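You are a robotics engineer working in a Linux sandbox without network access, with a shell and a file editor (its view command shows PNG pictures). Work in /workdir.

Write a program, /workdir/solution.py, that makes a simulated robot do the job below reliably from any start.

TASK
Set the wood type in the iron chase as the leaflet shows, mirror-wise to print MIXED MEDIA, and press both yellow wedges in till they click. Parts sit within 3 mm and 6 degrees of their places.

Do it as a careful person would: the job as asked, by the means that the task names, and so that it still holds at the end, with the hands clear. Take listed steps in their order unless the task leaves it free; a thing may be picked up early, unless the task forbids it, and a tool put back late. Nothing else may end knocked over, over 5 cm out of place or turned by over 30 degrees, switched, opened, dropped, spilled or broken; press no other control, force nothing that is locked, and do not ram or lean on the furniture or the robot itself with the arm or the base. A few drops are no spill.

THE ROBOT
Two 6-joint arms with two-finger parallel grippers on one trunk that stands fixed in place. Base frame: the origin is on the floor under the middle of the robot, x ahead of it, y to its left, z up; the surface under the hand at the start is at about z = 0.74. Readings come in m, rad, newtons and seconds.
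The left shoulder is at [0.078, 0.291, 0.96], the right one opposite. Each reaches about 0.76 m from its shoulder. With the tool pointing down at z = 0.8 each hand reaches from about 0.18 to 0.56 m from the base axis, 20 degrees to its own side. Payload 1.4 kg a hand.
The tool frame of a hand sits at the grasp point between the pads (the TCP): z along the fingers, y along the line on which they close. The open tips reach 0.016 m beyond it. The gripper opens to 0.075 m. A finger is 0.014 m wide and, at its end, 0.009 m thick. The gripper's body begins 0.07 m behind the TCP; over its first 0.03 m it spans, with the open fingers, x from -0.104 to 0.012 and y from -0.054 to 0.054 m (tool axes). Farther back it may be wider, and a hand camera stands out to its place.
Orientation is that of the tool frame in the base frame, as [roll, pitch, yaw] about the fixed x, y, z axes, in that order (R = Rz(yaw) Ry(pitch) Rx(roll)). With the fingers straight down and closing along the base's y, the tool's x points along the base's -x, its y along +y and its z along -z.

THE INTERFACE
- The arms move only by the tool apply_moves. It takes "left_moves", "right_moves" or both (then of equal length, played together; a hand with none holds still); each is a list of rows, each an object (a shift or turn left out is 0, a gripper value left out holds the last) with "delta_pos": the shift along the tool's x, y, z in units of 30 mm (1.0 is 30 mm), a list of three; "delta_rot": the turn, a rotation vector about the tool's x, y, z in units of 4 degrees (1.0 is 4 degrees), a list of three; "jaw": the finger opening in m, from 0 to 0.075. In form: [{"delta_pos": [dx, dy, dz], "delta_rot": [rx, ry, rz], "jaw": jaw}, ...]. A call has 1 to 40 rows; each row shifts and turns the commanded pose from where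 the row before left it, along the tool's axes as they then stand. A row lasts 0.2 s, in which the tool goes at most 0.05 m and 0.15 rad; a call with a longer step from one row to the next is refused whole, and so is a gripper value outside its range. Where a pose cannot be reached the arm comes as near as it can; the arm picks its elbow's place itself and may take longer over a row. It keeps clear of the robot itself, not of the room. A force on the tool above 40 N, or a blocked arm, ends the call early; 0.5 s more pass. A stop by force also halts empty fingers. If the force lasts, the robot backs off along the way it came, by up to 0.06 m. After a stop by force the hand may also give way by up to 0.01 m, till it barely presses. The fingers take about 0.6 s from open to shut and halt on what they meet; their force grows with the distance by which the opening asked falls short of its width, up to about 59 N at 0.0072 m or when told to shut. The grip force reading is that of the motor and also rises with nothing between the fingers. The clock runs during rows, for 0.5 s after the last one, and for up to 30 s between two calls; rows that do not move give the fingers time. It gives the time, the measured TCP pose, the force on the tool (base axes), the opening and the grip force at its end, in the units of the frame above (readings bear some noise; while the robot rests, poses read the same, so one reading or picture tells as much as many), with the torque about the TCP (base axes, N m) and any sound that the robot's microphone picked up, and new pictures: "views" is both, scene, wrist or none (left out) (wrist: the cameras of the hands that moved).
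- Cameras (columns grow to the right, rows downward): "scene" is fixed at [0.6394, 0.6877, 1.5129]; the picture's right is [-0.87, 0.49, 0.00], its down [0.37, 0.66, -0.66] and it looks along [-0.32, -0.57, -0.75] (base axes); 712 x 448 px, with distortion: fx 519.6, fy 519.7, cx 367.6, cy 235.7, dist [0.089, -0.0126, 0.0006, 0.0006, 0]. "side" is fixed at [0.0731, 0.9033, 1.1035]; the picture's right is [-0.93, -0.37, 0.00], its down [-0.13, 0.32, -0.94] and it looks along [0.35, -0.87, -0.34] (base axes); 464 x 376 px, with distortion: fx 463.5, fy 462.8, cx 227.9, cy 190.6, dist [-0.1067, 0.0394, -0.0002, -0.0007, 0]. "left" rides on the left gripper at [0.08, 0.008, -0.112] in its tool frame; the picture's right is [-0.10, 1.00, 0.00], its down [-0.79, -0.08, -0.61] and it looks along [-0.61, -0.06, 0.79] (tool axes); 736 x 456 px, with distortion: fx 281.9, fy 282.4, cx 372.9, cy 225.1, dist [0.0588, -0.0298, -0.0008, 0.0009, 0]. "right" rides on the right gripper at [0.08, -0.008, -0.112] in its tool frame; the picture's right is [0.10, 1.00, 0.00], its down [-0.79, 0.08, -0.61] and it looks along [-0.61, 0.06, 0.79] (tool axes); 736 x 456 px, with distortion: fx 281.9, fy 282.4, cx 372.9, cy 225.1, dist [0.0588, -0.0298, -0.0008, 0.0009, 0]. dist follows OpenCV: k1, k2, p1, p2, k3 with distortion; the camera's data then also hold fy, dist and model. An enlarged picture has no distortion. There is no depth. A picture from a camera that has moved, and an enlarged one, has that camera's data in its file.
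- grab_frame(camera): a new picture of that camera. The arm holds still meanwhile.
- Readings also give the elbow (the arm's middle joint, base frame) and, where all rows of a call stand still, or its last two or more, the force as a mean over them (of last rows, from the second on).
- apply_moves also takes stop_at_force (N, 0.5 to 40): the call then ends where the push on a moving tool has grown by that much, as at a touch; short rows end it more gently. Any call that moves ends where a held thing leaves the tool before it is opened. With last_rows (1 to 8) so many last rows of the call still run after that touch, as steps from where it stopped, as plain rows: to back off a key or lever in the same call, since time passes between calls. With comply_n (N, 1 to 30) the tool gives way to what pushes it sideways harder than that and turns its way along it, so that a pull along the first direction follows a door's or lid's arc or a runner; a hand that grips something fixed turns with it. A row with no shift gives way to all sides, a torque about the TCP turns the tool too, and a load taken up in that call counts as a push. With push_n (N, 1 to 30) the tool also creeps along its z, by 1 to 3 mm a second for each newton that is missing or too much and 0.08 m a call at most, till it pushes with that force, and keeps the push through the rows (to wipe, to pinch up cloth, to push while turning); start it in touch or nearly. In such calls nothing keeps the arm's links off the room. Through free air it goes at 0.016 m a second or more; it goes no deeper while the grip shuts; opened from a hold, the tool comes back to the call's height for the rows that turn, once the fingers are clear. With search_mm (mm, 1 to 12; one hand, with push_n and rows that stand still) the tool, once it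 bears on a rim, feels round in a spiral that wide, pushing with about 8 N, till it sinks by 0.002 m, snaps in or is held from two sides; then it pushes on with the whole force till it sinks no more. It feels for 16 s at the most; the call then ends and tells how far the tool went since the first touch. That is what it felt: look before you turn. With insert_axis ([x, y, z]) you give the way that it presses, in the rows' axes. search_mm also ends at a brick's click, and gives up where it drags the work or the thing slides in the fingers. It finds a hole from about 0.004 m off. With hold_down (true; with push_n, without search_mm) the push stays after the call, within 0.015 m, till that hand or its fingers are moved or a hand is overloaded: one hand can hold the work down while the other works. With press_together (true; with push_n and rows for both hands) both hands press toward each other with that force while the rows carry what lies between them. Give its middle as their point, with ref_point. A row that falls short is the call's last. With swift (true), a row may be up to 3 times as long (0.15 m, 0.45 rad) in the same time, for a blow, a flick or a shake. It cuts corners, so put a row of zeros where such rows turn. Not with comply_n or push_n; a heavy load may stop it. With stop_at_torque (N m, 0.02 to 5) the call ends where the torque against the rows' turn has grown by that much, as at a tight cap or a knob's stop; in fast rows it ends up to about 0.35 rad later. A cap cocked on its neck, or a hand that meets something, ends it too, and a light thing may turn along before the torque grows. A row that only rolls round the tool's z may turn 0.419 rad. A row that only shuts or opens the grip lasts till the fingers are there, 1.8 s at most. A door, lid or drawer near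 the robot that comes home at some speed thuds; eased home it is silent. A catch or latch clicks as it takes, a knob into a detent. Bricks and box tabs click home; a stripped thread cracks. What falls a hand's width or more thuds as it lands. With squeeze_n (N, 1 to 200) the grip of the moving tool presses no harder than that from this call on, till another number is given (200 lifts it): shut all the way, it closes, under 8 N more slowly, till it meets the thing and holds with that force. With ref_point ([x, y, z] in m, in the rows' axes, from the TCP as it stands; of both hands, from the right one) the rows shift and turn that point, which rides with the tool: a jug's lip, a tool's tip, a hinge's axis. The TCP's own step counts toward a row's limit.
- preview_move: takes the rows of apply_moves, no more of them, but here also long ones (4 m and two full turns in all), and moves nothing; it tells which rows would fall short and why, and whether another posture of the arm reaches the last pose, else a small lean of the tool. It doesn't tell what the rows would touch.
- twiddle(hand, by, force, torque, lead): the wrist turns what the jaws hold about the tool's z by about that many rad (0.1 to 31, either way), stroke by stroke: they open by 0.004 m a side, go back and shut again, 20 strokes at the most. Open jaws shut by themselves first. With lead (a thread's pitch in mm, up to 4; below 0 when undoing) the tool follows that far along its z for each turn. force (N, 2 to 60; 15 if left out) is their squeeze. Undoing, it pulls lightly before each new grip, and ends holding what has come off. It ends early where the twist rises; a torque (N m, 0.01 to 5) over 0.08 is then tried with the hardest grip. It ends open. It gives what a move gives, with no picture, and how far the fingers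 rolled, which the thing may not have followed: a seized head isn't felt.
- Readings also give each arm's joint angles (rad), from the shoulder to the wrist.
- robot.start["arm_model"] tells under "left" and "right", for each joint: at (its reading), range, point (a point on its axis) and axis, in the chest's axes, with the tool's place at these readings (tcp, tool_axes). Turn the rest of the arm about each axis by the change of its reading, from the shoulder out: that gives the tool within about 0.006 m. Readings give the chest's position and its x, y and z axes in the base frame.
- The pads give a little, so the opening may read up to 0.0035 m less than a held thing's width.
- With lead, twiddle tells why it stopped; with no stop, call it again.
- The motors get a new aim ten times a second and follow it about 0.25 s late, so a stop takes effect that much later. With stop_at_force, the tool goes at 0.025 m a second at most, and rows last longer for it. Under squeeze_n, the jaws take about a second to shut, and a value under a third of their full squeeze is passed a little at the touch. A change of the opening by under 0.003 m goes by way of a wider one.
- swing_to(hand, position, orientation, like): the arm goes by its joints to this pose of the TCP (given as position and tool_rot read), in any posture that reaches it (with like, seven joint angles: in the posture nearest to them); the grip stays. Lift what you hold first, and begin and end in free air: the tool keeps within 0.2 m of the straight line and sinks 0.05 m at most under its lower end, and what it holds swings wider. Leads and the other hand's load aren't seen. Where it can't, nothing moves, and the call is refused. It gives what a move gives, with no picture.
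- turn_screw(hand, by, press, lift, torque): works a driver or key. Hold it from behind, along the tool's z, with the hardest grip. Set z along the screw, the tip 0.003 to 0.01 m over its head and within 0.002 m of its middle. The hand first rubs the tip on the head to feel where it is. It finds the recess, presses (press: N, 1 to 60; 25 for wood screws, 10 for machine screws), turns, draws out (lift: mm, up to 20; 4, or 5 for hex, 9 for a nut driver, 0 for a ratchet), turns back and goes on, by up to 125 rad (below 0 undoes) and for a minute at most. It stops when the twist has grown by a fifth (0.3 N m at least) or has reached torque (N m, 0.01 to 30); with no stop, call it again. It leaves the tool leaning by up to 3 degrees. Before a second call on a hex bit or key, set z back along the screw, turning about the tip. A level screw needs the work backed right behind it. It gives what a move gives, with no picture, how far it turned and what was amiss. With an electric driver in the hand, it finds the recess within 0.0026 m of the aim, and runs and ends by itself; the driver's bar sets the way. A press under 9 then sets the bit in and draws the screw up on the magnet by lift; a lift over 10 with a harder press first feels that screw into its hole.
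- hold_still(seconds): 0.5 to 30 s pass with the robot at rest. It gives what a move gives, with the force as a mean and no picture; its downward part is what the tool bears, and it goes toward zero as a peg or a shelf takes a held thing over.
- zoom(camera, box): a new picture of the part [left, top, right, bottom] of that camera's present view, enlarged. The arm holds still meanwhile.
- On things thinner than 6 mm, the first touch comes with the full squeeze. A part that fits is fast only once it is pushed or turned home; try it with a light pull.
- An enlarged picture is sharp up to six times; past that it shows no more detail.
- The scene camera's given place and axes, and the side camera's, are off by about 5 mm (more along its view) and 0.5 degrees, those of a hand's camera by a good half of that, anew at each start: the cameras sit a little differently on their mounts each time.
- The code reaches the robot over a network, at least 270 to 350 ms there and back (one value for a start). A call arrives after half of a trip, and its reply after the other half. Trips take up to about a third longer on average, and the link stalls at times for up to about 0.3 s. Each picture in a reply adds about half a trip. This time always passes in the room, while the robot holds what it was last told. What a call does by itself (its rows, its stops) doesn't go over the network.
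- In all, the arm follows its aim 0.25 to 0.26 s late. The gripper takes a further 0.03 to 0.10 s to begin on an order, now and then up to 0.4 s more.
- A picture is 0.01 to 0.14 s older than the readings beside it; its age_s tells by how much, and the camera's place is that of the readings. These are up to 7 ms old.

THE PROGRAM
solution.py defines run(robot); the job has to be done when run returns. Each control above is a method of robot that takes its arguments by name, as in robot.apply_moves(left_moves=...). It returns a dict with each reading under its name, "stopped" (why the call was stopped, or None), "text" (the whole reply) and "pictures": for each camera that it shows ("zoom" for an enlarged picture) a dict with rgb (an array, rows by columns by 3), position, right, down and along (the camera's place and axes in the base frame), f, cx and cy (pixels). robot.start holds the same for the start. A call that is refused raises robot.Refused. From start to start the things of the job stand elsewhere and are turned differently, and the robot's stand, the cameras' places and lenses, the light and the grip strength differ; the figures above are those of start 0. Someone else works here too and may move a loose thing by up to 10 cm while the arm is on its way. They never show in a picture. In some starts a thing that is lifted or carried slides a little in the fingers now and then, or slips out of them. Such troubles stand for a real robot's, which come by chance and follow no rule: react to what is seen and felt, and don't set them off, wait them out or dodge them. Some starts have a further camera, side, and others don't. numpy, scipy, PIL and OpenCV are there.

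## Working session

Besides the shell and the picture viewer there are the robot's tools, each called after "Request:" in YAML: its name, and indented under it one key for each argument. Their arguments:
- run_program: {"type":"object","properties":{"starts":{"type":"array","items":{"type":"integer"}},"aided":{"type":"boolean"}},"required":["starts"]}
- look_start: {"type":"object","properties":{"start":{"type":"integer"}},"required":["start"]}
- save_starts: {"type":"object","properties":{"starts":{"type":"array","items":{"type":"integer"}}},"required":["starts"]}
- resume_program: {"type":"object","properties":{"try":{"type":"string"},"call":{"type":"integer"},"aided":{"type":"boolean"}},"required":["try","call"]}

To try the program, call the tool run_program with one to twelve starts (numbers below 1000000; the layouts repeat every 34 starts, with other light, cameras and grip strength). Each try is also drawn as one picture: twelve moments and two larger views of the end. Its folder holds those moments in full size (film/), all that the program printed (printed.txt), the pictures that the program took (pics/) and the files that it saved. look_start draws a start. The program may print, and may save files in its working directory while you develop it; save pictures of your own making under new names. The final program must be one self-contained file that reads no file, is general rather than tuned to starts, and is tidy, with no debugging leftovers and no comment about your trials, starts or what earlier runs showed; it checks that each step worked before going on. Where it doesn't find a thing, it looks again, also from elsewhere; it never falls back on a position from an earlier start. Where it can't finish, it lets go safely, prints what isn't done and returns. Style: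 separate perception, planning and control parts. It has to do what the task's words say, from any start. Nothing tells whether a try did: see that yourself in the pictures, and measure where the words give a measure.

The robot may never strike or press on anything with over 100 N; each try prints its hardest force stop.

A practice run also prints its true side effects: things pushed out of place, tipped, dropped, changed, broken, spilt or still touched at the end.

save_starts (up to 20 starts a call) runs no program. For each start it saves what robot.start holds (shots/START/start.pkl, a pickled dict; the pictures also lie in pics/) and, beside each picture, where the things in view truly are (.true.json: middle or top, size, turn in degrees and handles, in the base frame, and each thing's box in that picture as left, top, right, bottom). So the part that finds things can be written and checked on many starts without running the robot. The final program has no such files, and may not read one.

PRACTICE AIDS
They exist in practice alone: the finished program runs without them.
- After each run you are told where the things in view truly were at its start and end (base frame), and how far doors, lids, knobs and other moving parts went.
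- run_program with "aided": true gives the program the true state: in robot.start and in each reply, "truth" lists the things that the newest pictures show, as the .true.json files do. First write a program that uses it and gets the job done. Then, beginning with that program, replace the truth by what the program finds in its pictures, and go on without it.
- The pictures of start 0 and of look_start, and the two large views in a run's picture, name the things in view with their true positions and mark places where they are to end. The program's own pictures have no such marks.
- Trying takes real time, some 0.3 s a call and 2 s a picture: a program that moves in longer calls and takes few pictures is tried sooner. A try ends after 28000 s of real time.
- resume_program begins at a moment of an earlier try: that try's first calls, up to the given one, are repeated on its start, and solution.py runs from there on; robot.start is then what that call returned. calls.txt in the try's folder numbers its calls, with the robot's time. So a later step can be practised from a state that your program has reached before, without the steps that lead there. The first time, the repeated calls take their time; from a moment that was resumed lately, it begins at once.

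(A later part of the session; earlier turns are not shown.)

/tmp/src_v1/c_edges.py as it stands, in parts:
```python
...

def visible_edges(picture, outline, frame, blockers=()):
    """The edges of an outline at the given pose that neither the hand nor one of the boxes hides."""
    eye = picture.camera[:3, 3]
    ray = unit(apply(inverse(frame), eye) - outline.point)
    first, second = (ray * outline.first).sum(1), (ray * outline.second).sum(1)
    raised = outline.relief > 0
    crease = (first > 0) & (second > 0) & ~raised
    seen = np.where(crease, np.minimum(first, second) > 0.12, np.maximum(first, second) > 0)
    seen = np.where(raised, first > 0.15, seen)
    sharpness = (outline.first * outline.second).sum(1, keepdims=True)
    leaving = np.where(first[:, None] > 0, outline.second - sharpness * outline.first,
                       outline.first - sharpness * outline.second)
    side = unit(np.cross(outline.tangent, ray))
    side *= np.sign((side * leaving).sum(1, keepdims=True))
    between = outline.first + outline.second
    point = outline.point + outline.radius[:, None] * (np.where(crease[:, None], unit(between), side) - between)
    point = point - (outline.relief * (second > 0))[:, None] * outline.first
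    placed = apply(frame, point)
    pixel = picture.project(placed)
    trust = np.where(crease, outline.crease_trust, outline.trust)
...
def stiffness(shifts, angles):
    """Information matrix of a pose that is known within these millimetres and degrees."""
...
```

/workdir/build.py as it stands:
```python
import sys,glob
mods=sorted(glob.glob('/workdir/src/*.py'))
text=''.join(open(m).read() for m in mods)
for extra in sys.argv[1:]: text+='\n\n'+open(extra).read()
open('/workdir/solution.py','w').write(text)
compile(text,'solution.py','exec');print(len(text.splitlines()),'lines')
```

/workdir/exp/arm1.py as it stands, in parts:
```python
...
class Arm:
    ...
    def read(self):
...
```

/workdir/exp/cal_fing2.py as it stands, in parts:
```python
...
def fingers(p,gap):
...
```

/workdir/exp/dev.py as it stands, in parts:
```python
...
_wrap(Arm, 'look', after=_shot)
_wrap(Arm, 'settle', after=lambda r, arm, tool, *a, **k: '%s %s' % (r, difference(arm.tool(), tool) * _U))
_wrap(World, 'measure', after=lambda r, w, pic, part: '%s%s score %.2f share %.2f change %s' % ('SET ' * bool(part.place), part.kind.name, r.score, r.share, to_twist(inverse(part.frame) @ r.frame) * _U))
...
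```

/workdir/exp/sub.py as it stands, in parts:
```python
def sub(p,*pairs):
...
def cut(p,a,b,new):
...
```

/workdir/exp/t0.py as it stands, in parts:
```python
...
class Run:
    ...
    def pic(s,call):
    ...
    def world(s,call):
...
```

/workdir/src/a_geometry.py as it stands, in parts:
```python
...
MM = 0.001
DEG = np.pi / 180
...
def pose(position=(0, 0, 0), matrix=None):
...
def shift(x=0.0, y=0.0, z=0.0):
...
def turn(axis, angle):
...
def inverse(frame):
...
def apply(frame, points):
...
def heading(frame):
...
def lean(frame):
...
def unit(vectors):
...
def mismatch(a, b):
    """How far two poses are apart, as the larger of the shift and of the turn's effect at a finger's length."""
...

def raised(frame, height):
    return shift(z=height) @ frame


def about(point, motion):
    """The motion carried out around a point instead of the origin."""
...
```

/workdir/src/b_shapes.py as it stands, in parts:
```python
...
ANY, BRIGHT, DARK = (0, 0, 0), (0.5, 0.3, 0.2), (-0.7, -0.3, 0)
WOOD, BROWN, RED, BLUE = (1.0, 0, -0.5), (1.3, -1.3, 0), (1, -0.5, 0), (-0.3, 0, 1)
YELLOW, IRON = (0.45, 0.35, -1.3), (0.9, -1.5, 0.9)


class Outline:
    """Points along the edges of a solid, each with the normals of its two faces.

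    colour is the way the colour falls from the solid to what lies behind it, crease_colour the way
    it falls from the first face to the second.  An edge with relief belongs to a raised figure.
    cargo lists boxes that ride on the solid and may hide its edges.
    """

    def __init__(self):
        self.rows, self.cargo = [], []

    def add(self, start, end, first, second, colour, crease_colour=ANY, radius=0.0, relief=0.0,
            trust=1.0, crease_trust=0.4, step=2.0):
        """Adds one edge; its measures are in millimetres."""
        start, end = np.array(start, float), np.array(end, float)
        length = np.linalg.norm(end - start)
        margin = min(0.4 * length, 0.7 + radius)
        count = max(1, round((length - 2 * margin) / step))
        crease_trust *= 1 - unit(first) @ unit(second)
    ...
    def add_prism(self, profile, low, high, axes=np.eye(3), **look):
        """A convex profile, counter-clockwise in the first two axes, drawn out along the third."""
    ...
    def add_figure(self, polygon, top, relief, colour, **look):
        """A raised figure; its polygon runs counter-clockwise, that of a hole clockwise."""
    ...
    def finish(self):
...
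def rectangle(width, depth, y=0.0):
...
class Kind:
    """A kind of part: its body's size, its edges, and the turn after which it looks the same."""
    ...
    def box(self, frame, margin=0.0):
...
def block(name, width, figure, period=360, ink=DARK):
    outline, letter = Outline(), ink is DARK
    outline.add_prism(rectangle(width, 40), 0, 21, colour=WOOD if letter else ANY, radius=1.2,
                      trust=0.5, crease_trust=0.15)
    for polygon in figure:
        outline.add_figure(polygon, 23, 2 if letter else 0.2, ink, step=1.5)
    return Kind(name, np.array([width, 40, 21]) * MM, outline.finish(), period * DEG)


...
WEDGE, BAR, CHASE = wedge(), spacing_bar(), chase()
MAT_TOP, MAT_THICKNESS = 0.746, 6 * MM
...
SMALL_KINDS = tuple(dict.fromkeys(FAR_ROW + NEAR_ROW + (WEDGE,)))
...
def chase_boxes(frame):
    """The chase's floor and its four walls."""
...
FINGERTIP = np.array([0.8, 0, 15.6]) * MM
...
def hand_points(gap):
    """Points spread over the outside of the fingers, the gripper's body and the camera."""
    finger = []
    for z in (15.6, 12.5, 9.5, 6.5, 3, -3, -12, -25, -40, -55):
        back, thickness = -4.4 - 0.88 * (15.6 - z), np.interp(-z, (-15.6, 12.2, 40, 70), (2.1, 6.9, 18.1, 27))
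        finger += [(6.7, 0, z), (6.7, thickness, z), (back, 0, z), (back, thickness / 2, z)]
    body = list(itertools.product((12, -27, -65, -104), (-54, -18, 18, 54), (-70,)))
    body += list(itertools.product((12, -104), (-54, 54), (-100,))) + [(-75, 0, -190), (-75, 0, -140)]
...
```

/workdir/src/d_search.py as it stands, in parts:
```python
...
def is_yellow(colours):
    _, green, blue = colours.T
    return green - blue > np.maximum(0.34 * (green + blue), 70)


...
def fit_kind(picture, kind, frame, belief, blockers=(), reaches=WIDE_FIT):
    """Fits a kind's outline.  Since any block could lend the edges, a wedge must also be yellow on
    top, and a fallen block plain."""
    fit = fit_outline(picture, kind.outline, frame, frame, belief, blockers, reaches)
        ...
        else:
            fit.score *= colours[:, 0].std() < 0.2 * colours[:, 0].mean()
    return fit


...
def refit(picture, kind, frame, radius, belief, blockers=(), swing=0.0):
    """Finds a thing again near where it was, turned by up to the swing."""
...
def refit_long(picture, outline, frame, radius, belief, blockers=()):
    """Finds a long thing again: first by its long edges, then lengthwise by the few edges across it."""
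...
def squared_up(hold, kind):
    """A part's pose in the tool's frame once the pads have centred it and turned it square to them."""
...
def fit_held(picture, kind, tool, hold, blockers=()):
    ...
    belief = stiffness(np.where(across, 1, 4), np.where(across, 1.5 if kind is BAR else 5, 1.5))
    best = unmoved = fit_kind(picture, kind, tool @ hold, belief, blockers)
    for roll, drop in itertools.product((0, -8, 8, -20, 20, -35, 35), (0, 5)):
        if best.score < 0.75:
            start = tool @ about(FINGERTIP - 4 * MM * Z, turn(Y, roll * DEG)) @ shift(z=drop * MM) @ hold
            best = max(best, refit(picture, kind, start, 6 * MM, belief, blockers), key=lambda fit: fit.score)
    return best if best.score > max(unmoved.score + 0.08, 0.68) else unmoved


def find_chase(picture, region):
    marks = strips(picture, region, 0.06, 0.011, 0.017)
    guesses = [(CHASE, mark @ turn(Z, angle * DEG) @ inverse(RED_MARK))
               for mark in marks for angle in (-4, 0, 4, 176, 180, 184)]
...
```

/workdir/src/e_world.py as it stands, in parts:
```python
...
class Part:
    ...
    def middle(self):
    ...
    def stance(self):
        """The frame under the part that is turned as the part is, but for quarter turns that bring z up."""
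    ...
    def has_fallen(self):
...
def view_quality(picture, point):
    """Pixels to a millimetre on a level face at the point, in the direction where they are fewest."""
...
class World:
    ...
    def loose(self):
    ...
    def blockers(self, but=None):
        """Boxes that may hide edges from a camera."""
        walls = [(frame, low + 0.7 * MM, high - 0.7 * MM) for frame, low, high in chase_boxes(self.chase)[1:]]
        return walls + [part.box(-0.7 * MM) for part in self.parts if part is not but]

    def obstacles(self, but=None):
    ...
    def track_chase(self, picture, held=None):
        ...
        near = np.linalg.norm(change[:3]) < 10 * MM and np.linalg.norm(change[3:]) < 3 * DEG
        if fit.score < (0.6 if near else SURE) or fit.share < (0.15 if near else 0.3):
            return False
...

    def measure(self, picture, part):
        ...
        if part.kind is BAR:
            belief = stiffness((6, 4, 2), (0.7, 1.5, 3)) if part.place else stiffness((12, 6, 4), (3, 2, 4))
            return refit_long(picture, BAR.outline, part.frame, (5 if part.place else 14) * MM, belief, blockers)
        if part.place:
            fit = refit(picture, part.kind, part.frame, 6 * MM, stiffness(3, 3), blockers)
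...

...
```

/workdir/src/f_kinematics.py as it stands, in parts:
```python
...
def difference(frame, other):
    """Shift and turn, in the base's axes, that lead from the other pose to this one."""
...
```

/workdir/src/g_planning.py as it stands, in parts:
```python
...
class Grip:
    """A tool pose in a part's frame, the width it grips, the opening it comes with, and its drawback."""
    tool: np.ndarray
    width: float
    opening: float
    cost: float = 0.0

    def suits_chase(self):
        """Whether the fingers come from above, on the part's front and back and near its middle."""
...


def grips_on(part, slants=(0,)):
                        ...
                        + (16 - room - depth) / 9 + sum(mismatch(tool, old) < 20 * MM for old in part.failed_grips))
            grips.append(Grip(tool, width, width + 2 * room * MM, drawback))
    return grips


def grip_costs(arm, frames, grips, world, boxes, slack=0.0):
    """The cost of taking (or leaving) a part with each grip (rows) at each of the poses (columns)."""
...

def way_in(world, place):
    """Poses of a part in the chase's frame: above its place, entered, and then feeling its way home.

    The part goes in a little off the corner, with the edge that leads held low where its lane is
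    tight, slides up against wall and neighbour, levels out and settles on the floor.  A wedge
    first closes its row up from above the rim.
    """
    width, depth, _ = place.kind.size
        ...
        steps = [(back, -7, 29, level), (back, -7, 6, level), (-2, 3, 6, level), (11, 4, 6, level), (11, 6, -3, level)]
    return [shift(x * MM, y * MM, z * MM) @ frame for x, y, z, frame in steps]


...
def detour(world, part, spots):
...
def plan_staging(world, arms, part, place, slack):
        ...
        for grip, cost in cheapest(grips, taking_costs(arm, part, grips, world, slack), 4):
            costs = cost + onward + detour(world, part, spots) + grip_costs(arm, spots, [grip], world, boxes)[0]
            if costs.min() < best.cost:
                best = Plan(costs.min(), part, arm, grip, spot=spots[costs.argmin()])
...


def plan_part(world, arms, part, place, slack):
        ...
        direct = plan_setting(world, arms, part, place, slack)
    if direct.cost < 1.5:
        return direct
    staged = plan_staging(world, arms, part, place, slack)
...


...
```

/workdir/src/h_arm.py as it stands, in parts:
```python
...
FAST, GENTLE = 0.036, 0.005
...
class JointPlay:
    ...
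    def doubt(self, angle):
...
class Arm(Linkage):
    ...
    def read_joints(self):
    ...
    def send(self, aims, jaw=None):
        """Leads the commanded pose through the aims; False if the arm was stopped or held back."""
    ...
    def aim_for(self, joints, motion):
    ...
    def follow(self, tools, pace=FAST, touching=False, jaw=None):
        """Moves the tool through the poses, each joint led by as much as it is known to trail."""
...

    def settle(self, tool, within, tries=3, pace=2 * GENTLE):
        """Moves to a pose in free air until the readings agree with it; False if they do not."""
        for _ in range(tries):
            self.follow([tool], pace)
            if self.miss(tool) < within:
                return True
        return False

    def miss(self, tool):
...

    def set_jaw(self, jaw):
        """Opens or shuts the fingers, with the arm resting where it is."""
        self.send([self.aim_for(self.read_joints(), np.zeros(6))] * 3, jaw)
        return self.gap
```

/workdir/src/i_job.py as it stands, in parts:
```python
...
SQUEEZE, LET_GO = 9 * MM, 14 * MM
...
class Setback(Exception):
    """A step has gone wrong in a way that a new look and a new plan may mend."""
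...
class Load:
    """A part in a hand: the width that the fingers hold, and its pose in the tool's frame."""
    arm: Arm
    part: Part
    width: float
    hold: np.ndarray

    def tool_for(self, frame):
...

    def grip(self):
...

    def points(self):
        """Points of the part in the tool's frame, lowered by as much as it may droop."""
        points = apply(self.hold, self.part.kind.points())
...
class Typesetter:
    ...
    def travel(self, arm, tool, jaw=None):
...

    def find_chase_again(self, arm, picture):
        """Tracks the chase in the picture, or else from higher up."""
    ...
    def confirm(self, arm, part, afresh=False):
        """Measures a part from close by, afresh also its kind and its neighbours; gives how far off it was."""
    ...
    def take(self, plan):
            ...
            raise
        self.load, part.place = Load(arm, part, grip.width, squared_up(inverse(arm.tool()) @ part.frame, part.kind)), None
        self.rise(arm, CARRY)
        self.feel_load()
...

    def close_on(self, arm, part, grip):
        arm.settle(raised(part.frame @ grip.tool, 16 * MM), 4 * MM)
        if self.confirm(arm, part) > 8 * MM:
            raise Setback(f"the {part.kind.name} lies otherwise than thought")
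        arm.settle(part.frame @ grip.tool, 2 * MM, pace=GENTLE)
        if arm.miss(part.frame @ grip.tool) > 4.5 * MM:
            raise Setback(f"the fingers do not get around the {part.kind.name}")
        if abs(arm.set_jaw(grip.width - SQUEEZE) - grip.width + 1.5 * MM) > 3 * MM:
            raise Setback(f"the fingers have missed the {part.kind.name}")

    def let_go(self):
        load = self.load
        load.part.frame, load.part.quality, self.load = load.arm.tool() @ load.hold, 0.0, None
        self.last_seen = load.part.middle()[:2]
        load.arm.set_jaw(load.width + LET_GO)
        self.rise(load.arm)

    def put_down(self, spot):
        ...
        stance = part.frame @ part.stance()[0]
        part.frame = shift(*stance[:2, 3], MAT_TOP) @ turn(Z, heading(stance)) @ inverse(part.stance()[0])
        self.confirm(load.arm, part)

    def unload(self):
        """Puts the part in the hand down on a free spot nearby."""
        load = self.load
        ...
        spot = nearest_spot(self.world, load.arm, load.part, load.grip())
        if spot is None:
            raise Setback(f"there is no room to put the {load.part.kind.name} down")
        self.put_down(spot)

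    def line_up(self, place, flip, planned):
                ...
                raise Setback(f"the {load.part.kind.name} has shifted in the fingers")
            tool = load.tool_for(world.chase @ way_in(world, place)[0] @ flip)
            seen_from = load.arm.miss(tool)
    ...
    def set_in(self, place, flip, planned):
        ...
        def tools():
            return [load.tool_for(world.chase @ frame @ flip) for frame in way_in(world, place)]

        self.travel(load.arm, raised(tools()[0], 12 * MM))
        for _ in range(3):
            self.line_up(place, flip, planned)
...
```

```bash
cd /workdir; cp -r src /tmp/src_v2; cat exp/sub.py; cat > /tmp/e.py <<'E'
exec(open('/workdir/exp/sub.py').read())
sub('b_shapes.py','''    cargo lists boxes that ride on the solid and may hide its edges.
    """

    def __init__(self):
        self.rows, self.cargo = [], []
''','''    cargo lists boxes that ride on the solid and may hide its edges, and stencil maps a raised
    letter, which may hide them too.
    """

    def __init__(self):
        self.rows, self.cargo, self.stencil = [], [], None
''')
sub('b_shapes.py','''YELLOW, IRON = (0.45, 0.35, -1.3), (0.9, -1.5, 0.9)
''','''YELLOW, IRON = (0.45, 0.35, -1.3), (0.9, -1.5, 0.9)
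BODY_HEIGHT, RELIEF, STENCIL_CELL, STENCIL_SIZE = 21, 2, 0.25, 192
''')
sub('b_shapes.py','''    outline.add_prism(rectangle(width, 40), 0, 21, colour=WOOD if letter else ANY, radius=1.2,
                      trust=0.5, crease_trust=0.15)
    for polygon in figure:
        outline.add_figure(polygon, 23, 2 if letter else 0.2, ink, step=1.5)
    return Kind(name, np.array([width, 40, 21]) * MM, outline.finish(), period * DEG)
''','''    outline.add_prism(rectangle(width, 40), 0, BODY_HEIGHT, colour=WOOD if letter else ANY, radius=1.2,
                      trust=0.5, crease_trust=0.15)
    for polygon in figure:
        outline.add_figure(polygon, BODY_HEIGHT + RELIEF, RELIEF if letter else 0.2, ink, step=1.5)
    if letter:
        cells = [np.int32(np.array(polygon) / STENCIL_CELL + STENCIL_SIZE / 2) for polygon in figure]
        outline.stencil = cv2.fillPoly(np.zeros((STENCIL_SIZE,) * 2, np.uint8), cells, 1)
    return Kind(name, np.array([width, 40, BODY_HEIGHT]) * MM, outline.finish(), period * DEG)
''')
sub('c_edges.py','''def visible_edges(picture''','''def behind_letter(outline, ray, beyond):
    """Which edge points on top of a block have no wood in sight beside them, on the eye's side or beyond."""
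    run = ray[:, :2] / np.maximum(ray[:, 2:], 0.1) * np.where(beyond, -RELIEF, RELIEF)[:, None]
    spots = outline.point[:, :2] / MM + 0.6 * outline.second[:, :2] + np.multiply.outer((0.6, 1.2), run)
    columns, rows = np.clip(spots / STENCIL_CELL + STENCIL_SIZE / 2, 0, STENCIL_SIZE - 1).astype(int).T
    return outline.stencil[rows, columns].any(1) & (outline.first[:, 2] > 0.9) & (ray[:, 2] > 0)


def visible_edges(picture''')
sub('c_edges.py','''    seen = np.where(raised, first > 0.15, seen)
''','''    seen = np.where(raised, first > 0.15, seen)
    if outline.stencil is not None:
        seen &= ~behind_letter(outline, ray, raised & (second <= 0))
''')
sub('d_search.py','''    return green - blue > np.maximum(0.34 * (green + blue), 70)''','''    return green - blue > 0.35 * (green + blue + 20)''')
sub('d_search.py','''    top, and a fallen block plain."""''','''    top, and a fallen block plain and not yellow."""''')
sub('d_search.py','''            fit.score *= colours[:, 0].std() < 0.2 * colours[:, 0].mean()''','''            fit.score *= colours[:, 0].std() < 0.2 * colours[:, 0].mean() and is_yellow(colours).mean() < 0.5''')
E
python3 /tmp/e.py && cat > /tmp/v.py <<'E'
exec(open('/workdir/exp/t0.py').read())
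import collections
LET=[k for k in SMALL_KINDS if k.outline.stencil is not None];ST={k:k.outline.stencil for k in LET}
rows=[]
for name in ('017_start10','017_start18','017_start4','017_start16'):
  R=Run(name);cs=[c for c in R.shots if 26<c<420]
  for c,n in list(zip(cs,cs[1:]))[::2]:
    if not R.shots[n]['parts'] or R.shots[c]['gap']<.045: continue
    p=R.pic(c);W=R.world(n)
    for q in W.loose():
        if q.kind not in LET or q.has_fallen(): continue
        vq=view_quality(p,q.middle())
        if vq<.5 or visible_edges(p,q.kind.outline,q.frame,W.blockers(q)).share<.7: continue
        el=np.degrees(np.arcsin(unit(p.camera[:3,3]-q.middle())[2]));r=[el,vq]
        for on in (0,1):
            for k in LET: k.outline.stencil=ST[k] if on else None
            f=refit(p,q.kind,q.frame,10*MM,stiffness(6,4),W.blockers(q))
            wrong=max(refit(p,k,f.frame@turn(Z,a),4*MM,stiffness(6,4),W.blockers(q)).score for k in LET for a in (0,np.pi) if (k is not q.kind or (a and k.period>4)) and (not a or k.period>4)) if el<45 or len(rows)%4==0 else np.nan
            r+=[f.score,wrong]
        if max(r[2],r[4])>.5: rows.append(r)
rows=np.array(rows);np.set_printoptions(precision=2)
for lo,hi in ((0,22),(22,30),(30,40),(40,55),(55,90)):
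    m=rows[(rows[:,0]>=lo)&(rows[:,0]<hi)]
    if len(m): print(lo,hi,len(m),'true old',np.percentile(m[:,2],(5,50)),'new',np.percentile(m[:,4],(5,50)),'wrong old',np.nanpercentile(m[:,3],(50,95)),'new',np.nanpercentile(m[:,5],(50,95)),'margin old',np.nanpercentile(m[:,2]-m[:,3],(2,10,50)),'new',np.nanpercentile(m[:,4]-m[:,5],(2,10,50)))
E
export OMP_NUM_THREADS=1 OPENBLAS_NUM_THREADS=1; time python3 /tmp/v.py
```

```text
def sub(p,*pairs):
    p='/workdir/'+(p if '/' in p else 'src/'+p);s=open(p).read()
    for a,b in zip(pairs[::2],pairs[1::2]):
        assert s.count(a)==1,(p,a,s.count(a));s=s.replace(a,b)
    open(p,'w').write(s)
def cut(p,a,b,new):
    p='/workdir/'+(p if '/' in p else 'src/'+p);s=open(p).read();assert s.count(a)==1,(a,s.count(a));i=s.index(a);j=s.index(b,i+1) if b else len(s)
    open(p,'w').write(s[:i]+new+s[j:])
0 22 4 true old [0.72 0.76] new [0.84 0.85] wrong old [0.5 0.6] new [0.6  0.68] margin old [0.14 0.16 0.24] new [0.18 0.19 0.26]
22 30 15 true old [0.71 0.8 ] new [0.8  0.86] wrong old [0.5  0.66] new [0.56 0.66] margin old [0.16 0.19 0.27] new [0.16 0.22 0.29]
30 40 17 true old [0.75 0.88] new [0.82 0.91] wrong old [0.5  0.66] new [0.53 0.65] margin old [0.19 0.21 0.39] new [0.24 0.28 0.38]
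40 55 41 true old [0.81 0.89] new [0.83 0.9 ] wrong old [0.52 0.67] new [0.52 0.66] margin old [0.19 0.25 0.35] new [0.23 0.26 0.36]
55 90 40 true old [0.84 0.9 ] new [0.85 0.91] wrong old [0.5  0.58] new [0.5  0.58] margin old [0.29 0.31 0.37] new [0.29 0.31 0.37]
real	1m32.424s
user	1m31.434s
sys	0m0.216s
```

```bash
cd /workdir; cat > /tmp/e.py <<'E'
exec(open('/workdir/exp/sub.py').read())
sub('a_geometry.py','''def raised(frame, height):''','''def levelled(frame):
    return pose(frame[:3, 3]) @ turn(Z, heading(frame))


def raised(frame, height):''')
sub('b_shapes.py','''np.interp(-z, (-15.6, 12.2, 40, 70), (2.1, 6.9, 18.1, 27))''','''np.interp(-z, (-15.6, 12.2, 40, 70), (4, 8.5, 18.1, 27))''')
cut('d_search.py','''    best = unmoved = fit_kind(''','''def find_chase''','''    best = unmoved = fit_kind(picture, kind, tool @ hold, belief, blockers)
    for roll, drop in itertools.product((0, -8, 8), (0, 5)):
        if best.score < 0.75:
            start = tool @ about(FINGERTIP - 4 * MM * Z, turn(Y, roll * DEG)) @ shift(z=drop * MM) @ hold
            fit = refit(picture, kind, start, 6 * MM, belief, blockers)
            if fit.score > best.score and mismatch(fit.frame, tool @ hold) < 16 * MM:
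                best = fit
    return best if best.score > max(unmoved.score + 0.1, 0.7) else unmoved


''')
sub('e_world.py','''fit.share < (0.15 if near else 0.3)''','''fit.share < (0.1 if near else 0.3)''')
sub('e_world.py','''        """Boxes that may hide edges from a camera."""
        walls = [(frame, low + 0.7 * MM, high - 0.7 * MM) for frame, low, high in chase_boxes(self.chase)[1:]]
        return walls + [part.box(-0.7 * MM) for part in self.parts if part is not but]
''','''        """Boxes that may hide a part's edges from a camera; those of the bar are lost where type touches it."""
        walls = [(frame, low + 0.7 * MM, high - 0.7 * MM) for frame, low, high in chase_boxes(self.chase)[1:]]
        margin = 1.5 * MM if but and but.kind is BAR else -0.7 * MM
        return walls + [part.box(margin) for part in self.parts if part is not but]
''')
sub('e_world.py','''            return refit_long(picture, BAR.outline, part.frame, (5 if part.place else 14) * MM, belief, blockers)
''','''            start = levelled(part.frame) if lean(part.frame) < 6 * DEG else part.frame
            return refit_long(picture, BAR.outline, start, (5 if part.place else 14) * MM, belief, blockers)
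''')
sub('e_world.py','''stiffness((12, 6, 4), (3, 2, 4))''','''stiffness((12, 6, 4), (2, 2, 4))''')
sub('g_planning.py','''    """A tool pose in a part's frame, the width it grips, the opening it comes with, and its drawback."""
    tool: np.ndarray
    width: float
    opening: float
    cost: float = 0.0

''','''    """A tool pose in a part's frame, the width it grips, the opening it comes with, its drawback,
    and how far a slant lowers one of the open fingers."""
    tool: np.ndarray
    width: float
    opening: float
    cost: float = 0.0
    dip: float = 0.0

    def squared(self, kind):
        """The grip as it is once the part has turned square to the pads."""
        return Grip(inverse(squared_up(inverse(self.tool), kind)), self.width, self.opening)

''')
sub('g_planning.py','''            grips.append(Grip(tool, width, width + 2 * room * MM, drawback))
''','''            opening = width + 2 * room * MM
            grips.append(Grip(tool, width, opening, drawback, abs(np.sin(slant)) * opening / 2))
''')
sub('g_planning.py','''            costs = cost + onward + detour(world, part, spots) + grip_costs(arm, spots, [grip], world, boxes)[0]
''','''            leaving = grip_costs(arm, spots, [grip.squared(part.kind)], world, boxes)[0]
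            costs = cost + leaving + onward + detour(world, part, spots)
''')
sub('g_planning.py','''    if direct.cost < 1.5:
''','''    if direct.cost < (np.inf if part.has_fallen() else 1.5):
''')
sub('g_planning.py','''def way_in(world, place):
    """Poses of a part in the chase's frame: above its place, entered, and then feeling its way home.

    The part goes in a little off the corner, with the edge that leads held low where its lane is
    tight, slides up against wall and neighbour, levels out and settles on the floor.  A wedge
    first closes its row up from above the rim.
    """''','''def way_in(world, place, grip_depth=0.0):
    """Poses of a part in the chase's frame: above its place, entered, and then feeling its way home.

    The part goes in a little off the corner, with the edge that leads held low where its lane is
    tight, slides up against wall and neighbour, levels out and settles on the floor.  A wedge
    first closes its row up from above the rim.  With a deep grip the way lies higher, so that the
    fingertips pass over the rim and the bar.
    """''')
sub('g_planning.py','''    return [shift(x * MM, y * MM, z * MM) @ frame for x, y, z, frame in steps]
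''','''    lift = np.clip(grip_depth / MM - 9.5, 0, 3) * (place.kind is not BAR)
    return [shift(x * MM, y * MM, (z + lift * (z > 0)) * MM) @ frame for x, y, z, frame in steps]
''')
sub('h_arm.py','''        """Moves to a pose in free air until the readings agree with it; False if they do not."""
        for _ in range(tries):
            self.follow([tool], pace)
            if self.miss(tool) < within:
                return True
        return False
''','''        """Moves to a pose in free air until the readings agree with it.

        If the tool stays above the pose, it has met something, and its lag teaches nothing.
        """
        learnt = copy.deepcopy(self.play)
        for _ in range(4):
            self.follow([tool], pace)
            if self.miss(tool) < within:
                return
        if self.tool()[2, 3] - tool[2, 3] > 3.5 * MM:
            self.play = learnt
        self.play.doubt(0.3 * DEG)
''')
sub('h_arm.py','''def settle(self, tool, within, tries=3, pace=2 * GENTLE):''','''def settle(self, tool, within, pace=2 * GENTLE):''')
sub('h_arm.py','''    def set_jaw(self, jaw):
        """Opens or shuts the fingers, with the arm resting where it is."""
        self.send([self.aim_for(self.read_joints(), np.zeros(6))] * 3, jaw)
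''','''    def set_jaw(self, jaw, pressing=False):
        """Opens or shuts the fingers, with the arm resting where it is or else pressing on."""
        self.send([self.aim if pressing else self.aim_for(self.read_joints(), np.zeros(6))] * 3, jaw)
''')
sub('i_job.py','''    """A part in a hand: the width that the fingers hold, and its pose in the tool's frame."""
    arm: Arm
    part: Part
    width: float
    hold: np.ndarray
''','''    """A part in a hand: the width that the fingers hold, its pose in the tool's frame, and the tool's pose at taking."""
    arm: Arm
    part: Part
    width: float
    hold: np.ndarray
    origin: np.ndarray
''')
sub('i_job.py','''    def points(self):
        """Points of the part in the tool''','''    def depth(self):
        """How far the fingertips reach down the sides of the upright part."""
        return self.part.kind.size[2] - apply(inverse(self.hold), hand_points(0)[:4])[:, 2].min()

    def points(self):
        """Points of the part in the tool''')
sub('i_job.py','''        self.load, part.place = Load(arm, part, grip.width, squared_up(inverse(arm.tool()) @ part.frame, part.kind)), None
''','''        hold = squared_up(inverse(arm.tool()) @ part.frame, part.kind)
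        self.load, part.place = Load(arm, part, grip.width, hold, arm.tool()), None
''')
cut('i_job.py','''    def close_on(self''','''    def let_go(self''','''    def close_on(self, arm, part, grip):
        """Brings the fingers around a part and shuts them; with a slant, the lower one may rest on the mat."""
        arm.settle(raised(part.frame @ grip.tool, 16 * MM + grip.dip), 4 * MM)
        if self.confirm(arm, part) > 8 * MM:
            raise Setback(f"the {part.kind.name} lies otherwise than thought")
        tool = part.frame @ grip.tool
        arm.settle(raised(tool, 1.5 * grip.dip), 2 * MM, GENTLE)
        if grip.dip:
            arm.follow([raised(tool, -2 * MM)], GENTLE, touching=True)
        height = arm.tool()[2, 3] - tool[2, 3]
        if arm.miss(raised(tool, height)) > 5 * MM or not -5 * MM < height < 4 * MM + grip.dip:
            raise Setback(f"the fingers do not get around the {part.kind.name}")
        if abs(arm.set_jaw(grip.width - SQUEEZE, pressing=grip.dip > 0) - grip.width + 1.5 * MM) > 3 * MM:
            raise Setback(f"the fingers have missed the {part.kind.name}")

''')
sub('i_job.py','''        part.frame = shift(*stance[:2, 3], MAT_TOP) @ turn(Z, heading(stance)) @ inverse(part.stance()[0])
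''','''        part.frame = raised(levelled(stance), MAT_TOP - stance[2, 3]) @ inverse(part.stance()[0])
''')
sub('i_job.py','''        """Puts the part in the hand down on a free spot nearby."""''','''        """Puts the part in the hand down on a free spot nearby, or else where it came from."""''')
sub('i_job.py','''        if spot is None:
            raise Setback(f"there is no room to put the {load.part.kind.name} down")
        self.put_down(spot)
''','''        self.put_down(load.origin @ load.hold if spot is None else spot)
''')
sub('i_job.py','''tool = load.tool_for(world.chase @ way_in(world, place)[0] @ flip)''','''tool = load.tool_for(world.chase @ way_in(world, place, load.depth())[0] @ flip)''')
sub('i_job.py','''for frame in way_in(world, place)]

        self.travel(load.arm, raised(tools()[0], 12 * MM))
        for _ in range(3):''','''for frame in way_in(world, place, load.depth())]

        self.travel(load.arm, raised(tools()[0], 12 * MM))
        for _ in range(2):''')
sub('exp/dev.py',"""'%s %s' % (r, difference(arm.tool(), tool) * _U))""","""'%s' % (difference(arm.tool(), tool) * _U))""")
E
python3 /tmp/e.py; grep -n "settle(" src/*.py; export OMP_NUM_THREADS=1 OPENBLAS_NUM_THREADS=1; cat exp/dry.py | head -60; cat exp/t_plan.py
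```

```text
src/h_arm.py:128:    def settle(self, tool, within, pace=2 * GENTLE):
src/i_job.py:224:        arm.settle(raised(part.frame @ grip.tool, 16 * MM + grip.dip), 4 * MM)
src/i_job.py:228:        arm.settle(raised(tool, 1.5 * grip.dip), 2 * MM, GENTLE)
src/i_job.py:276:                load.arm.settle(tool, 2 * MM)
src/i_job.py:329:            arm.settle(self.world.chase @ over, 2 * MM)
# dry run of the control flow: ideal kinematics, perception stubbed by the believed state
exec(open('/workdir/exp/t_plan.py').read().split("if __name__")[0])
class Dry:
    Refused=RuntimeError
    def __init__(s,st):
        s.start=start(st);s.state=dict(s.start);s.rows=0;s.calls=0;s.pics=0
        s.T={d:pose(s.start[d+'_position'],Rotation.from_euler('xyz',s.start[d+'_tool_rot']).as_matrix()) for d in SIDES}
    def apply_moves(s,**k):
        s.calls+=1;s.state['text']='';s.state['heard']='snap' if s.state.get('left_finger_gap')==0 or s.state.get('right_finger_gap')==0 else None
        for d in SIDES:
            for r in k.get(d+'_moves',[]):
                s.rows+=1;s.T[d]=s.T[d]@from_twist(np.r_[np.array(r['delta_pos'])*.03,np.array(r['delta_rot'])*4*DEG])
                if 'jaw' in r:
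                    j=r['jaw'];s.state[d+'_finger_gap']=j+.008 if 0<j<s.state[d+'_finger_gap'] and len(k[d+'_moves'])==3 else j
            s.state[d+'_position']=s.T[d][:3,3];s.state[d+'_tool_rot']=Rotation.from_matrix(s.T[d][:3,:3]).as_euler('xyz')
        return dict(s.state)
def _look(a,box=None): a.robot.pics+=1;return 1
Arm.look=_look
World.review=lambda w,p,parts:list(parts);World.scan=lambda w,p:None;World.track_chase=lambda w,p,h=None:True
World.recognise=lambda w,p,q:True;World.is_seated=lambda w,*p:True;World.review_type=lambda w,p:None;World.observe=lambda w,p:None
def fit_held(p,k,tool,hold,b): return Fit(tool@hold,1,1)
for st in map(int,sys.argv[1:]):
    R=Dry(st);t=time.time()
    def sv(s):
        s.world=true_world(st)
        for a in s.arms: a.follow([survey_pose(a.side,0)])
        for p in lookouts(s.world.table,s.last_seen):
            if s.look_at(p) is None: print('no view',p*1e3)
    Typesetter.survey=sv;run(R);print(st,'rows',R.rows,'calls',R.calls,'pics',R.pics,'cpu %.0f'%(time.time()-t))
exec(open('/workdir/exp/t0.py').read())
assert len(hand_points(0))==80+FAR_POINTS
ARMS=[Linkage(s,np.zeros(6)) for s in SIDES]
def true_world(st):
    TH=true_things(st);C=[f for k,f,_ in TH if k is CHASE][0];pts=np.array([f[:2,3] for k,f,_ in TH])
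    T=Table.__new__(Table);T.half=np.array([.158,.39])
    known={0:(.44,.05),3:(.382,0),7:(.49,.10),8:(.39,.10),9:(.39,-.05),14:(.44,0),16:(.49,0)}
    on=[f[:2,3] for k,f,t in TH if t['centre'][2]>.7575]
    c=known.get(st,(max(max(p[0] for p in on)-.14,min(p[0] for p in on)+.14) if st else 0,(pts[:,1].max()+pts[:,1].min())/2))
    T.mat=shift(*c,MAT_TOP);T.stand=(T.mat@shift(.158+.008)@turn(Y,-LEAFLET_SLOPE),np.array([-.02,-.24,-.3]),np.array([.34,.24,0]))
    W=World(T,C);W.parts=[Part(k,f,1) for k,f,_ in TH if k is not CHASE];return W
def gdesc(g):
    z=g.tool[:3,2];x=g.tool[:3,0];return '%+d'%round(np.degrees(np.arcsin(x[2])*-1))+('' if abs(g.tool[1,1])>.9 else 'w')+('/%d'%round(np.degrees(np.arcsin(g.tool[2,1]))) if .05<abs(g.tool[2,1])<.5 else '')+('' if g.opening-g.width>.012 else 'n')
if __name__=='__main__':
  for st in map(int,sys.argv[1:]):
    W=true_world(st);out=[];t=time.time();n=0
    for place in PLACES:
        for k in range(4):
            p=plan_move(W,ARMS,place)
            if p is None:
                part=[q for q in W.parts if q.kind is place.kind and not q.place][0];out.append(f'NONE({place.kind.name} {part.frame[:2,3]*1e3} {heading(part.frame)/DEG:.0f})');part.place=place;part.frame=W.chase@place.frame;break
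            n+=1;out.append(('~' if p.spot is not None else '')+place.kind.name.split()[1][0]+p.arm.side[0]+gdesc(p.grip)+(f'[{p.cost:.1f}]' if p.cost>2.5 else ''))
            if p.spot is None: p.part.place=place;p.part.frame=W.chase@place.frame@p.flip;break
            p.part.frame=p.spot
    print(st,n,'%.0fs'%(time.time()-t),' '.join(out),flush=True)
```

```bash
cd /workdir; export OMP_NUM_THREADS=1 OPENBLAS_NUM_THREADS=1; (python3 exp/t_plan.py 10 17 18 4 &  python3 exp/dry.py 0 17; wait); python3 build.py exp/dev.py; timeout 500 python3 exp/replay.py 012_start0 60 | tail -5; grep -c . /tmp/log.txt; grep -A12 Traceback /tmp/log.txt | tail -8
```

```text
10 19 18s Mr+40[2.9] ~Ir+30w[3.3] Il+30 Xl+40 Er+35 Dl+15 dr+45[3.8] bl+15 sr+40 ~Mr+39/10[6.9] Mr+20 Er+35 Dl-20 ~Il+35w[4.2] Il+15 Al+0 wl-5 ~wr+0 wl-15
17 20 12s Ml+30 Ir+30 Xl+35 ~Er+0 El+25 Dl+15 dl+10 ~bl-9/-20[4.5] bl+5 sr+15 ~Ml-5 Ml+20 ~Er+35[3.8] El+30 Dl+10 Ir+45[3.8] Al-10 wl-5 ~wl+25w[2.6] wl-5
18 20 17s Ml-5 Il-10 Xl+5 ~Er+10w El-10 Dl+5 dl+15 ~bl+0/20[4.1] bl+0 sl+25 Ml-20 ~Er+40w[3.3] El-5 ~Dl+30 Dl+0 Il+40[3.5] Al+0 wl+0 ~wr-5w wl+0
0 rows 1738 calls 217 pics 119 cpu 23
Setback: the fingers do not get around the letter M.
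17 rows 2046 calls 268 pics 142 cpu 37
4 22 23s Ml+0 Ir+15 Xl+0 ~El+10 El+0 ~Dl+0 Dl+0 dr+0 ~bl+0/-10[2.9] bl+0 sl+0 Ml+0 ~Er+20w Er+10 ~Dl-10w Dl+10 Ir+30 ~Al+20w Al+15 wr+20 ~wl+40w[4.8] wr+15
2257 lines
limit reached, cpu 91
207
```

Request:
run_program:
  starts: [10,16,17,18]
  aided: true

```text
start 10: the program ran to its end; ended at 1404 s after 535 calls; force stops 0; side effects: none; picture: runs/018_start10/film.png
truly, at the start (base frame, m): iron chase middle [0.482, 0.05, 0.754], turned -90.0 degrees; letter m block middle [0.649, -0.007, 0.758], turned 12.0 degrees; letter i block middle [0.647, 0.072, 0.758], turned 78.0 degrees; letter x block middle [0.651, 0.223, 0.758], turned -141.0 degrees; letter e block middle [0.63, -0.327, 0.758], turned -131.0 degrees; letter d block middle [0.521, 0.407, 0.758], turned -52.0 degrees; red diamond block middle [0.575, -0.3, 0.758], turned -178.0 degrees; blue star block middle [0.642, -0.156, 0.758], turned 59.0 degrees; letter m block middle [0.583, 0.06, 0.758], turned -175.0 degrees; letter e block middle [0.388, -0.263, 0.758], turned -139.0 degrees; letter d block middle [0.435, 0.384, 0.758], turned -118.0 degrees; letter i block middle [0.636, -0.279, 0.758], turned -79.0 degrees; letter a block middle [0.366, 0.344, 0.755], turned 68.0 degrees; spacing bar middle [0.572, 0.347, 0.752], turned -1.0 degrees; yellow wedge middle [0.371, 0.265, 0.754], turned -51.0 degrees; yellow wedge middle [0.508, -0.209, 0.756], turned 54.0 degrees
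truly, at the end (base frame, m): iron chase middle [0.482, 0.05, 0.754], turned -90.0 degrees; letter m block middle [0.453, 0.005, 0.763], turned -90.0 degrees; letter i block middle [0.455, 0.22, 0.758], turned 19.0 degrees; letter x block middle [0.512, 0.024, 0.763], turned 90.0 degrees; letter e block middle [0.512, 0.051, 0.763], turned -90.0 degrees; letter d block middle [0.512, 0.078, 0.763], turned -90.0 degrees; red diamond block middle [0.512, 0.109, 0.763], turned -90.0 degrees; blue star block middle [0.453, -0.029, 0.763], turned 90.0 degrees; letter m block middle [0.512, -0.026, 0.763], turned -90.0 degrees; letter e block middle [0.453, 0.036, 0.763], turned -90.0 degrees; letter d block middle [0.476, 0.227, 0.758], turned 19.0 degrees; letter i block middle [0.512, 0.0, 0.763], turned -90.0 degrees; letter a block middle [0.453, 0.11, 0.763], turned -90.0 degrees; spacing bar middle [0.482, 0.049, 0.757], turned -90.0 degrees; yellow wedge middle [0.512, 0.135, 0.762], turned 90.0 degrees; yellow wedge middle [0.508, -0.209, 0.756], turned 54.0 degrees
Setback: the letter E does not go in.
Setback: the letter D is not where it was.
Stopped, since no letter D is to be seen. Not done: letter D (near row), letter I (near row), yellow wedge (near row).

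start 16: the program ran to its end; ended at 1219 s after 521 calls; force stops 0; side effects: none; picture: runs/018_start16/film.png
truly, at the start (base frame, m): iron chase middle [0.432, 0.0, 0.754], turned -90.0 degrees; letter m block middle [0.329, 0.106, 0.757], turned 83.0 degrees; letter i block middle [0.586, -0.278, 0.758], turned -165.0 degrees; letter x block middle [0.375, 0.35, 0.758], turned -81.0 degrees; letter e block middle [0.582, -0.17, 0.758], turned 138.0 degrees; letter d block middle [0.574, 0.294, 0.758], turned -179.0 degrees; red diamond block middle [0.325, -0.103, 0.756], turned -80.0 degrees; blue star block middle [0.559, -0.378, 0.758], turned -32.0 degrees; letter m block middle [0.57, 0.229, 0.758], turned -146.0 degrees; letter e block middle [0.635, 0.064, 0.758], turned 176.0 degrees; letter d block middle [0.39, 0.149, 0.758], turned -81.0 degrees; letter i block middle [0.383, -0.378, 0.758], turned 115.0 degrees; letter a block middle [0.375, 0.256, 0.758], turned -108.0 degrees; spacing bar middle [0.561, -0.033, 0.752], turned 97.0 degrees; yellow wedge middle [0.481, 0.213, 0.756], turned 30.0 degrees; yellow wedge middle [0.303, -0.188, 0.748], turned -53.0 degrees
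truly, at the end (base frame, m): iron chase middle [0.433, 0.0, 0.754], turned -90.0 degrees; letter m block middle [0.462, -0.076, 0.763], turned -90.0 degrees; letter i block middle [0.403, 0.034, 0.763], turned -90.0 degrees; letter x block middle [0.462, -0.026, 0.763], turned 90.0 degrees; letter e block middle [0.462, 0.001, 0.763], turned -90.0 degrees; letter d block middle [0.403, 0.012, 0.763], turned -90.0 degrees; red diamond block middle [0.461, 0.059, 0.763], turned -89.0 degrees; blue star block middle [0.403, -0.079, 0.763], turned 90.0 degrees; letter m block middle [0.403, -0.045, 0.763], turned -90.0 degrees; letter e block middle [0.403, -0.015, 0.763], turned -90.0 degrees; letter d block middle [0.462, 0.028, 0.763], turned -90.0 degrees; letter i block middle [0.462, -0.05, 0.763], turned -90.0 degrees; letter a block middle [0.403, 0.06, 0.763], turned -90.0 degrees; spacing bar middle [0.432, -0.001, 0.757], turned 90.0 degrees; yellow wedge middle [0.462, 0.085, 0.762], turned -90.0 degrees; yellow wedge middle [0.303, -0.188, 0.748], turned -53.0 degrees
Setback: what seemed a letter M is something else.
Setback: the fingers do not get around the blue star.
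Stopped, since no yellow wedge is to be seen. Not done: yellow wedge (near row).

start 17: the program ran to its end; ended at 749 s after 341 calls; force stops 0; side effects: none; picture: runs/018_start17/film.png
truly, at the start (base frame, m): iron chase middle [0.482, 0.05, 0.754], turned -90.0 degrees; letter m block middle [0.418, 0.25, 0.758], turned 50.0 degrees; letter i block middle [0.508, -0.305, 0.758], turned -29.0 degrees; letter x block middle [0.66, 0.312, 0.758], turned -13.0 degrees; letter e block middle [0.647, -0.231, 0.758], turned 28.0 degrees; letter d block middle [0.517, 0.203, 0.758], turned -41.0 degrees; red diamond block middle [0.37, -0.069, 0.756], turned 30.0 degrees; blue star block middle [0.557, -0.215, 0.758], turned 22.0 degrees; letter m block middle [0.525, 0.428, 0.758], turned -96.0 degrees; letter e block middle [0.43, -0.299, 0.758], turned 48.0 degrees; letter d block middle [0.41, 0.312, 0.758], turned -54.0 degrees; letter i block middle [0.688, -0.091, 0.758], turned -162.0 degrees; letter a block middle [0.361, 0.119, 0.754], turned 85.0 degrees; spacing bar middle [0.633, 0.09, 0.752], turned 85.0 degrees; yellow wedge middle [0.567, 0.356, 0.756], turned -87.0 degrees; yellow wedge middle [0.362, -0.164, 0.75], turned -162.0 degrees
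truly, at the end (base frame, m): iron chase middle [0.482, 0.05, 0.754], turned -90.0 degrees; letter m block middle [0.512, -0.026, 0.763], turned -90.0 degrees; letter i block middle [0.512, 0.001, 0.763], turned 90.0 degrees; letter x block middle [0.512, 0.024, 0.763], turned -90.0 degrees; letter e block middle [0.453, 0.036, 0.763], turned -90.0 degrees; letter d block middle [0.453, 0.062, 0.763], turned -90.0 degrees; red diamond block middle [0.512, 0.109, 0.763], turned -90.0 degrees; blue star block middle [0.453, -0.029, 0.763], turned 90.0 degrees; letter m block middle [0.453, 0.005, 0.763], turned -90.0 degrees; letter e block middle [0.512, 0.052, 0.763], turned -90.0 degrees; letter d block middle [0.512, 0.078, 0.763], turned -90.0 degrees; letter i block middle [0.688, -0.091, 0.758], turned -162.0 degrees; letter a block middle [0.361, 0.121, 0.752], turned 85.0 degrees; spacing bar middle [0.483, 0.049, 0.757], turned -90.0 degrees; yellow wedge middle [0.567, 0.356, 0.756], turned -87.0 degrees; yellow wedge middle [0.362, -0.164, 0.75], turned -162.0 degrees
Setback: the fingers do not get around the letter E.
Stopped, since the letter I is out of reach. Not done: letter I (near row), letter A (near row), yellow wedge (far row), yellow wedge (near row).

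start 18: the program ran to its end; ended at 1144 s after 518 calls; force stops 0; side effects: none; picture: runs/018_start18/film.png
truly, at the start (base frame, m): iron chase middle [0.476, 0.149, 0.754], turned -91.0 degrees; letter m block middle [0.585, 0.176, 0.758], turned 60.0 degrees; letter i block middle [0.369, 0.223, 0.756], turned 29.0 degrees; letter x block middle [0.361, 0.161, 0.755], turned -108.0 degrees; letter e block middle [0.624, -0.03, 0.758], turned -39.0 degrees; letter d block middle [0.462, 0.298, 0.758], turned 4.0 degrees; red diamond block middle [0.397, -0.092, 0.758], turned 141.0 degrees; blue star block middle [0.58, 0.098, 0.758], turned 137.0 degrees; letter m block middle [0.497, 0.378, 0.758], turned 150.0 degrees; letter e block middle [0.543, -0.258, 0.752], turned -93.0 degrees; letter d block middle [0.641, 0.242, 0.758], turned -161.0 degrees; letter i block middle [0.676, 0.099, 0.758], turned -176.0 degrees; letter a block middle [0.413, 0.307, 0.758], turned -15.0 degrees; spacing bar middle [0.638, 0.373, 0.752], turned 93.0 degrees; yellow wedge middle [0.44, 0.537, 0.756], turned 153.0 degrees; yellow wedge middle [0.525, -0.099, 0.756], turned -147.0 degrees
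truly, at the end (base frame, m): iron chase middle [0.476, 0.149, 0.754], turned -91.0 degrees; letter m block middle [0.447, 0.104, 0.763], turned -91.0 degrees; letter i block middle [0.506, 0.099, 0.763], turned -91.0 degrees; letter x block middle [0.506, 0.123, 0.763], turned 89.0 degrees; letter e block middle [0.447, 0.135, 0.763], turned -91.0 degrees; letter d block middle [0.506, 0.177, 0.763], turned -91.0 degrees; red diamond block middle [0.507, 0.208, 0.763], turned 89.0 degrees; blue star block middle [0.446, 0.071, 0.763], turned 89.0 degrees; letter m block middle [0.505, 0.073, 0.763], turned -91.0 degrees; letter e block middle [0.506, 0.15, 0.763], turned -91.0 degrees; letter d block middle [0.448, 0.161, 0.763], turned -91.0 degrees; letter i block middle [0.448, 0.184, 0.763], turned 89.0 degrees; letter a block middle [0.448, 0.209, 0.763], turned -91.0 degrees; spacing bar middle [0.477, 0.148, 0.757], turned -91.0 degrees; yellow wedge middle [0.507, 0.234, 0.762], turned -91.0 degrees; yellow wedge middle [0.448, 0.235, 0.762], turned -90.0 degrees
Setback: the fingers do not get around the letter M.
Setback: the spacing bar lies otherwise than thought.
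Setback: the fingers do not get around the letter I.
```

```bash
cd /workdir; grep -E 'plan_move|!!|forget|admit|PLACE|search' runs/018_start10/log.txt | sed -E 's/plan_move -> //; s/letter //; s/yellow //; s/ +/ /g; s/tool\(x.*\) open/open/; s/inchase//' | cut -c1-150 | awk '{n=substr($1,2)+0} n>=250' | head -50
```

```text
#267 M right cost 6.6 pitch +40 open 49 (655.2 -24.3 745.2 | 0.3 -0.5 y9.9) to (483.8 -136.5 746.0 | 0.0 -0.0 y97.7)
#286 M right cost 0.7 pitch +20 open 56 (485.0 -135.1 746.3 | -0.2 -0.4 y97.9) DIRECT
#306 E right cost 2.3 pitch +30 open 56 (590.6 -33.6 746.7 | -0.1 -0.1 y-162.0) DIRECT
#323 D left cost 1.8 pitch +0 open 56 (445.3 380.0 745.8 | 0.1 -0.2 y-119.7) to (462.7 214.6 746.0 | 0.0 -0.0 y77.7)
#341 D left cost 0.4 pitch +10 open 56 (458.1 216.8 746.0 | 0.3 -0.4 y77.9) DIRECT
#360 I left cost 5.8 pitch +40 open 26 (655.3 58.2 745.3 | 0.4 -0.1 y77.2) to (532.6 211.8 746.0 | 0.0 -0.0 y17.7)
#375 I left cost 0.8 pitch +10 open 56 (531.5 212.7 746.8 | 0.1 -0.7 y17.5) DIRECT
#393 A left cost 0.1 pitch +5 open 56 (377.5 343.9 743.3 | -8.0 -2.3 y66.9) DIRECT
#418 wedge left cost 0.8 pitch -10 open 54 (381.5 267.4 742.4 | -9.6 6.7 y128.4) DIRECT
#443 PLACE None D (-10.8 -34.2 3.6 | -10.7 -4.9 y2.0) TRUE(-12.0 -29.0 5.5 | tilt 0 y0)
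#443 I left cost 2.3 pitch -5 open 56 (455.8 79.2 750.5 | -0.7 -4.3 y-91.4) to (462.7 214.6 746.0 | 0.0 -0.0 y17.7)
#460 D left cost 2.6 pitch -25 open 49 (449.9 51.7 748.9 | -10.5 -5.1 y-89.8) DIRECT
#462 forget -> D (-10.8 -34.2 3.6 | -10.7 -4.9 y2.0) TRUE(-28.0 30.0 5.5 | tilt 0 y0)
#462 forget -> D (-10.8 -34.2 3.6 | -10.7 -4.9 y2.0) TRUE(-28.0 30.0 5.5 | tilt 0 y0)
#462 !! Setback the D is not where it was
#462 search
#495 forget -> wedge (261.9 25.4 -0.8 | -1.9 -0.3 y141.0) TRUE(259.0 26.0 -0.5 | tilt 0 y144)
#497 admit -> wedge score 0.91 share 1.00 (502.5 -220.6 744.7 | -0.1 0.7 y51.8) ADDED
#514 forget -> wedge (-84.8 28.5 6.1 | 0.1 -0.9 y-0.2) TRUE(-85.0 30.0 5.5 | tilt 0 y180)
#514 PLACE None E (11.6 -34.3 12.4 | -4.6 -5.9 y-2.9) TRUE(14.0 -29.0 5.5 | tilt 0 y0)
#516 forget -> E (11.6 -34.3 12.4 | -4.6 -5.9 y-2.9) TRUE(14.0 -29.0 5.5 | tilt 0 y0)
#516 admit -> E score 0.81 share 0.67 (455.6 27.4 749.5 | -0.4 0.6 y-92.0) ADDED
#516 admit -> wedge score 0.80 share 0.71 (518.1 129.1 751.7 | 0.9 1.5 y-91.2) ADDED
#516 PLACE 9 E (13.2 -31.2 5.8 | -0.3 1.2 y-0.2) TRUE(14.0 -29.0 5.5 | tilt 0 y0)
#516 PLACE 13 wedge (-90.4 28.2 9.2 | 0.9 2.1 y0.6) TRUE(-85.0 30.0 5.5 | tilt 0 y180)
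#530 forget -> wedge (-90.4 28.2 9.2 | 0.9 2.1 y0.6) TRUE(-85.0 30.0 5.5 | tilt 0 y180)
#530 admit -> wedge score 0.83 share 0.63 (515.0 125.1 749.9 | 0.4 -3.9 y-91.5) ADDED
#530 PLACE 13 wedge (-85.3 29.1 7.1 | 0.4 -3.9 y0.0) TRUE(-85.0 30.0 5.5 | tilt 0 y180)
#534 !! Stuck no D is to be seen
```

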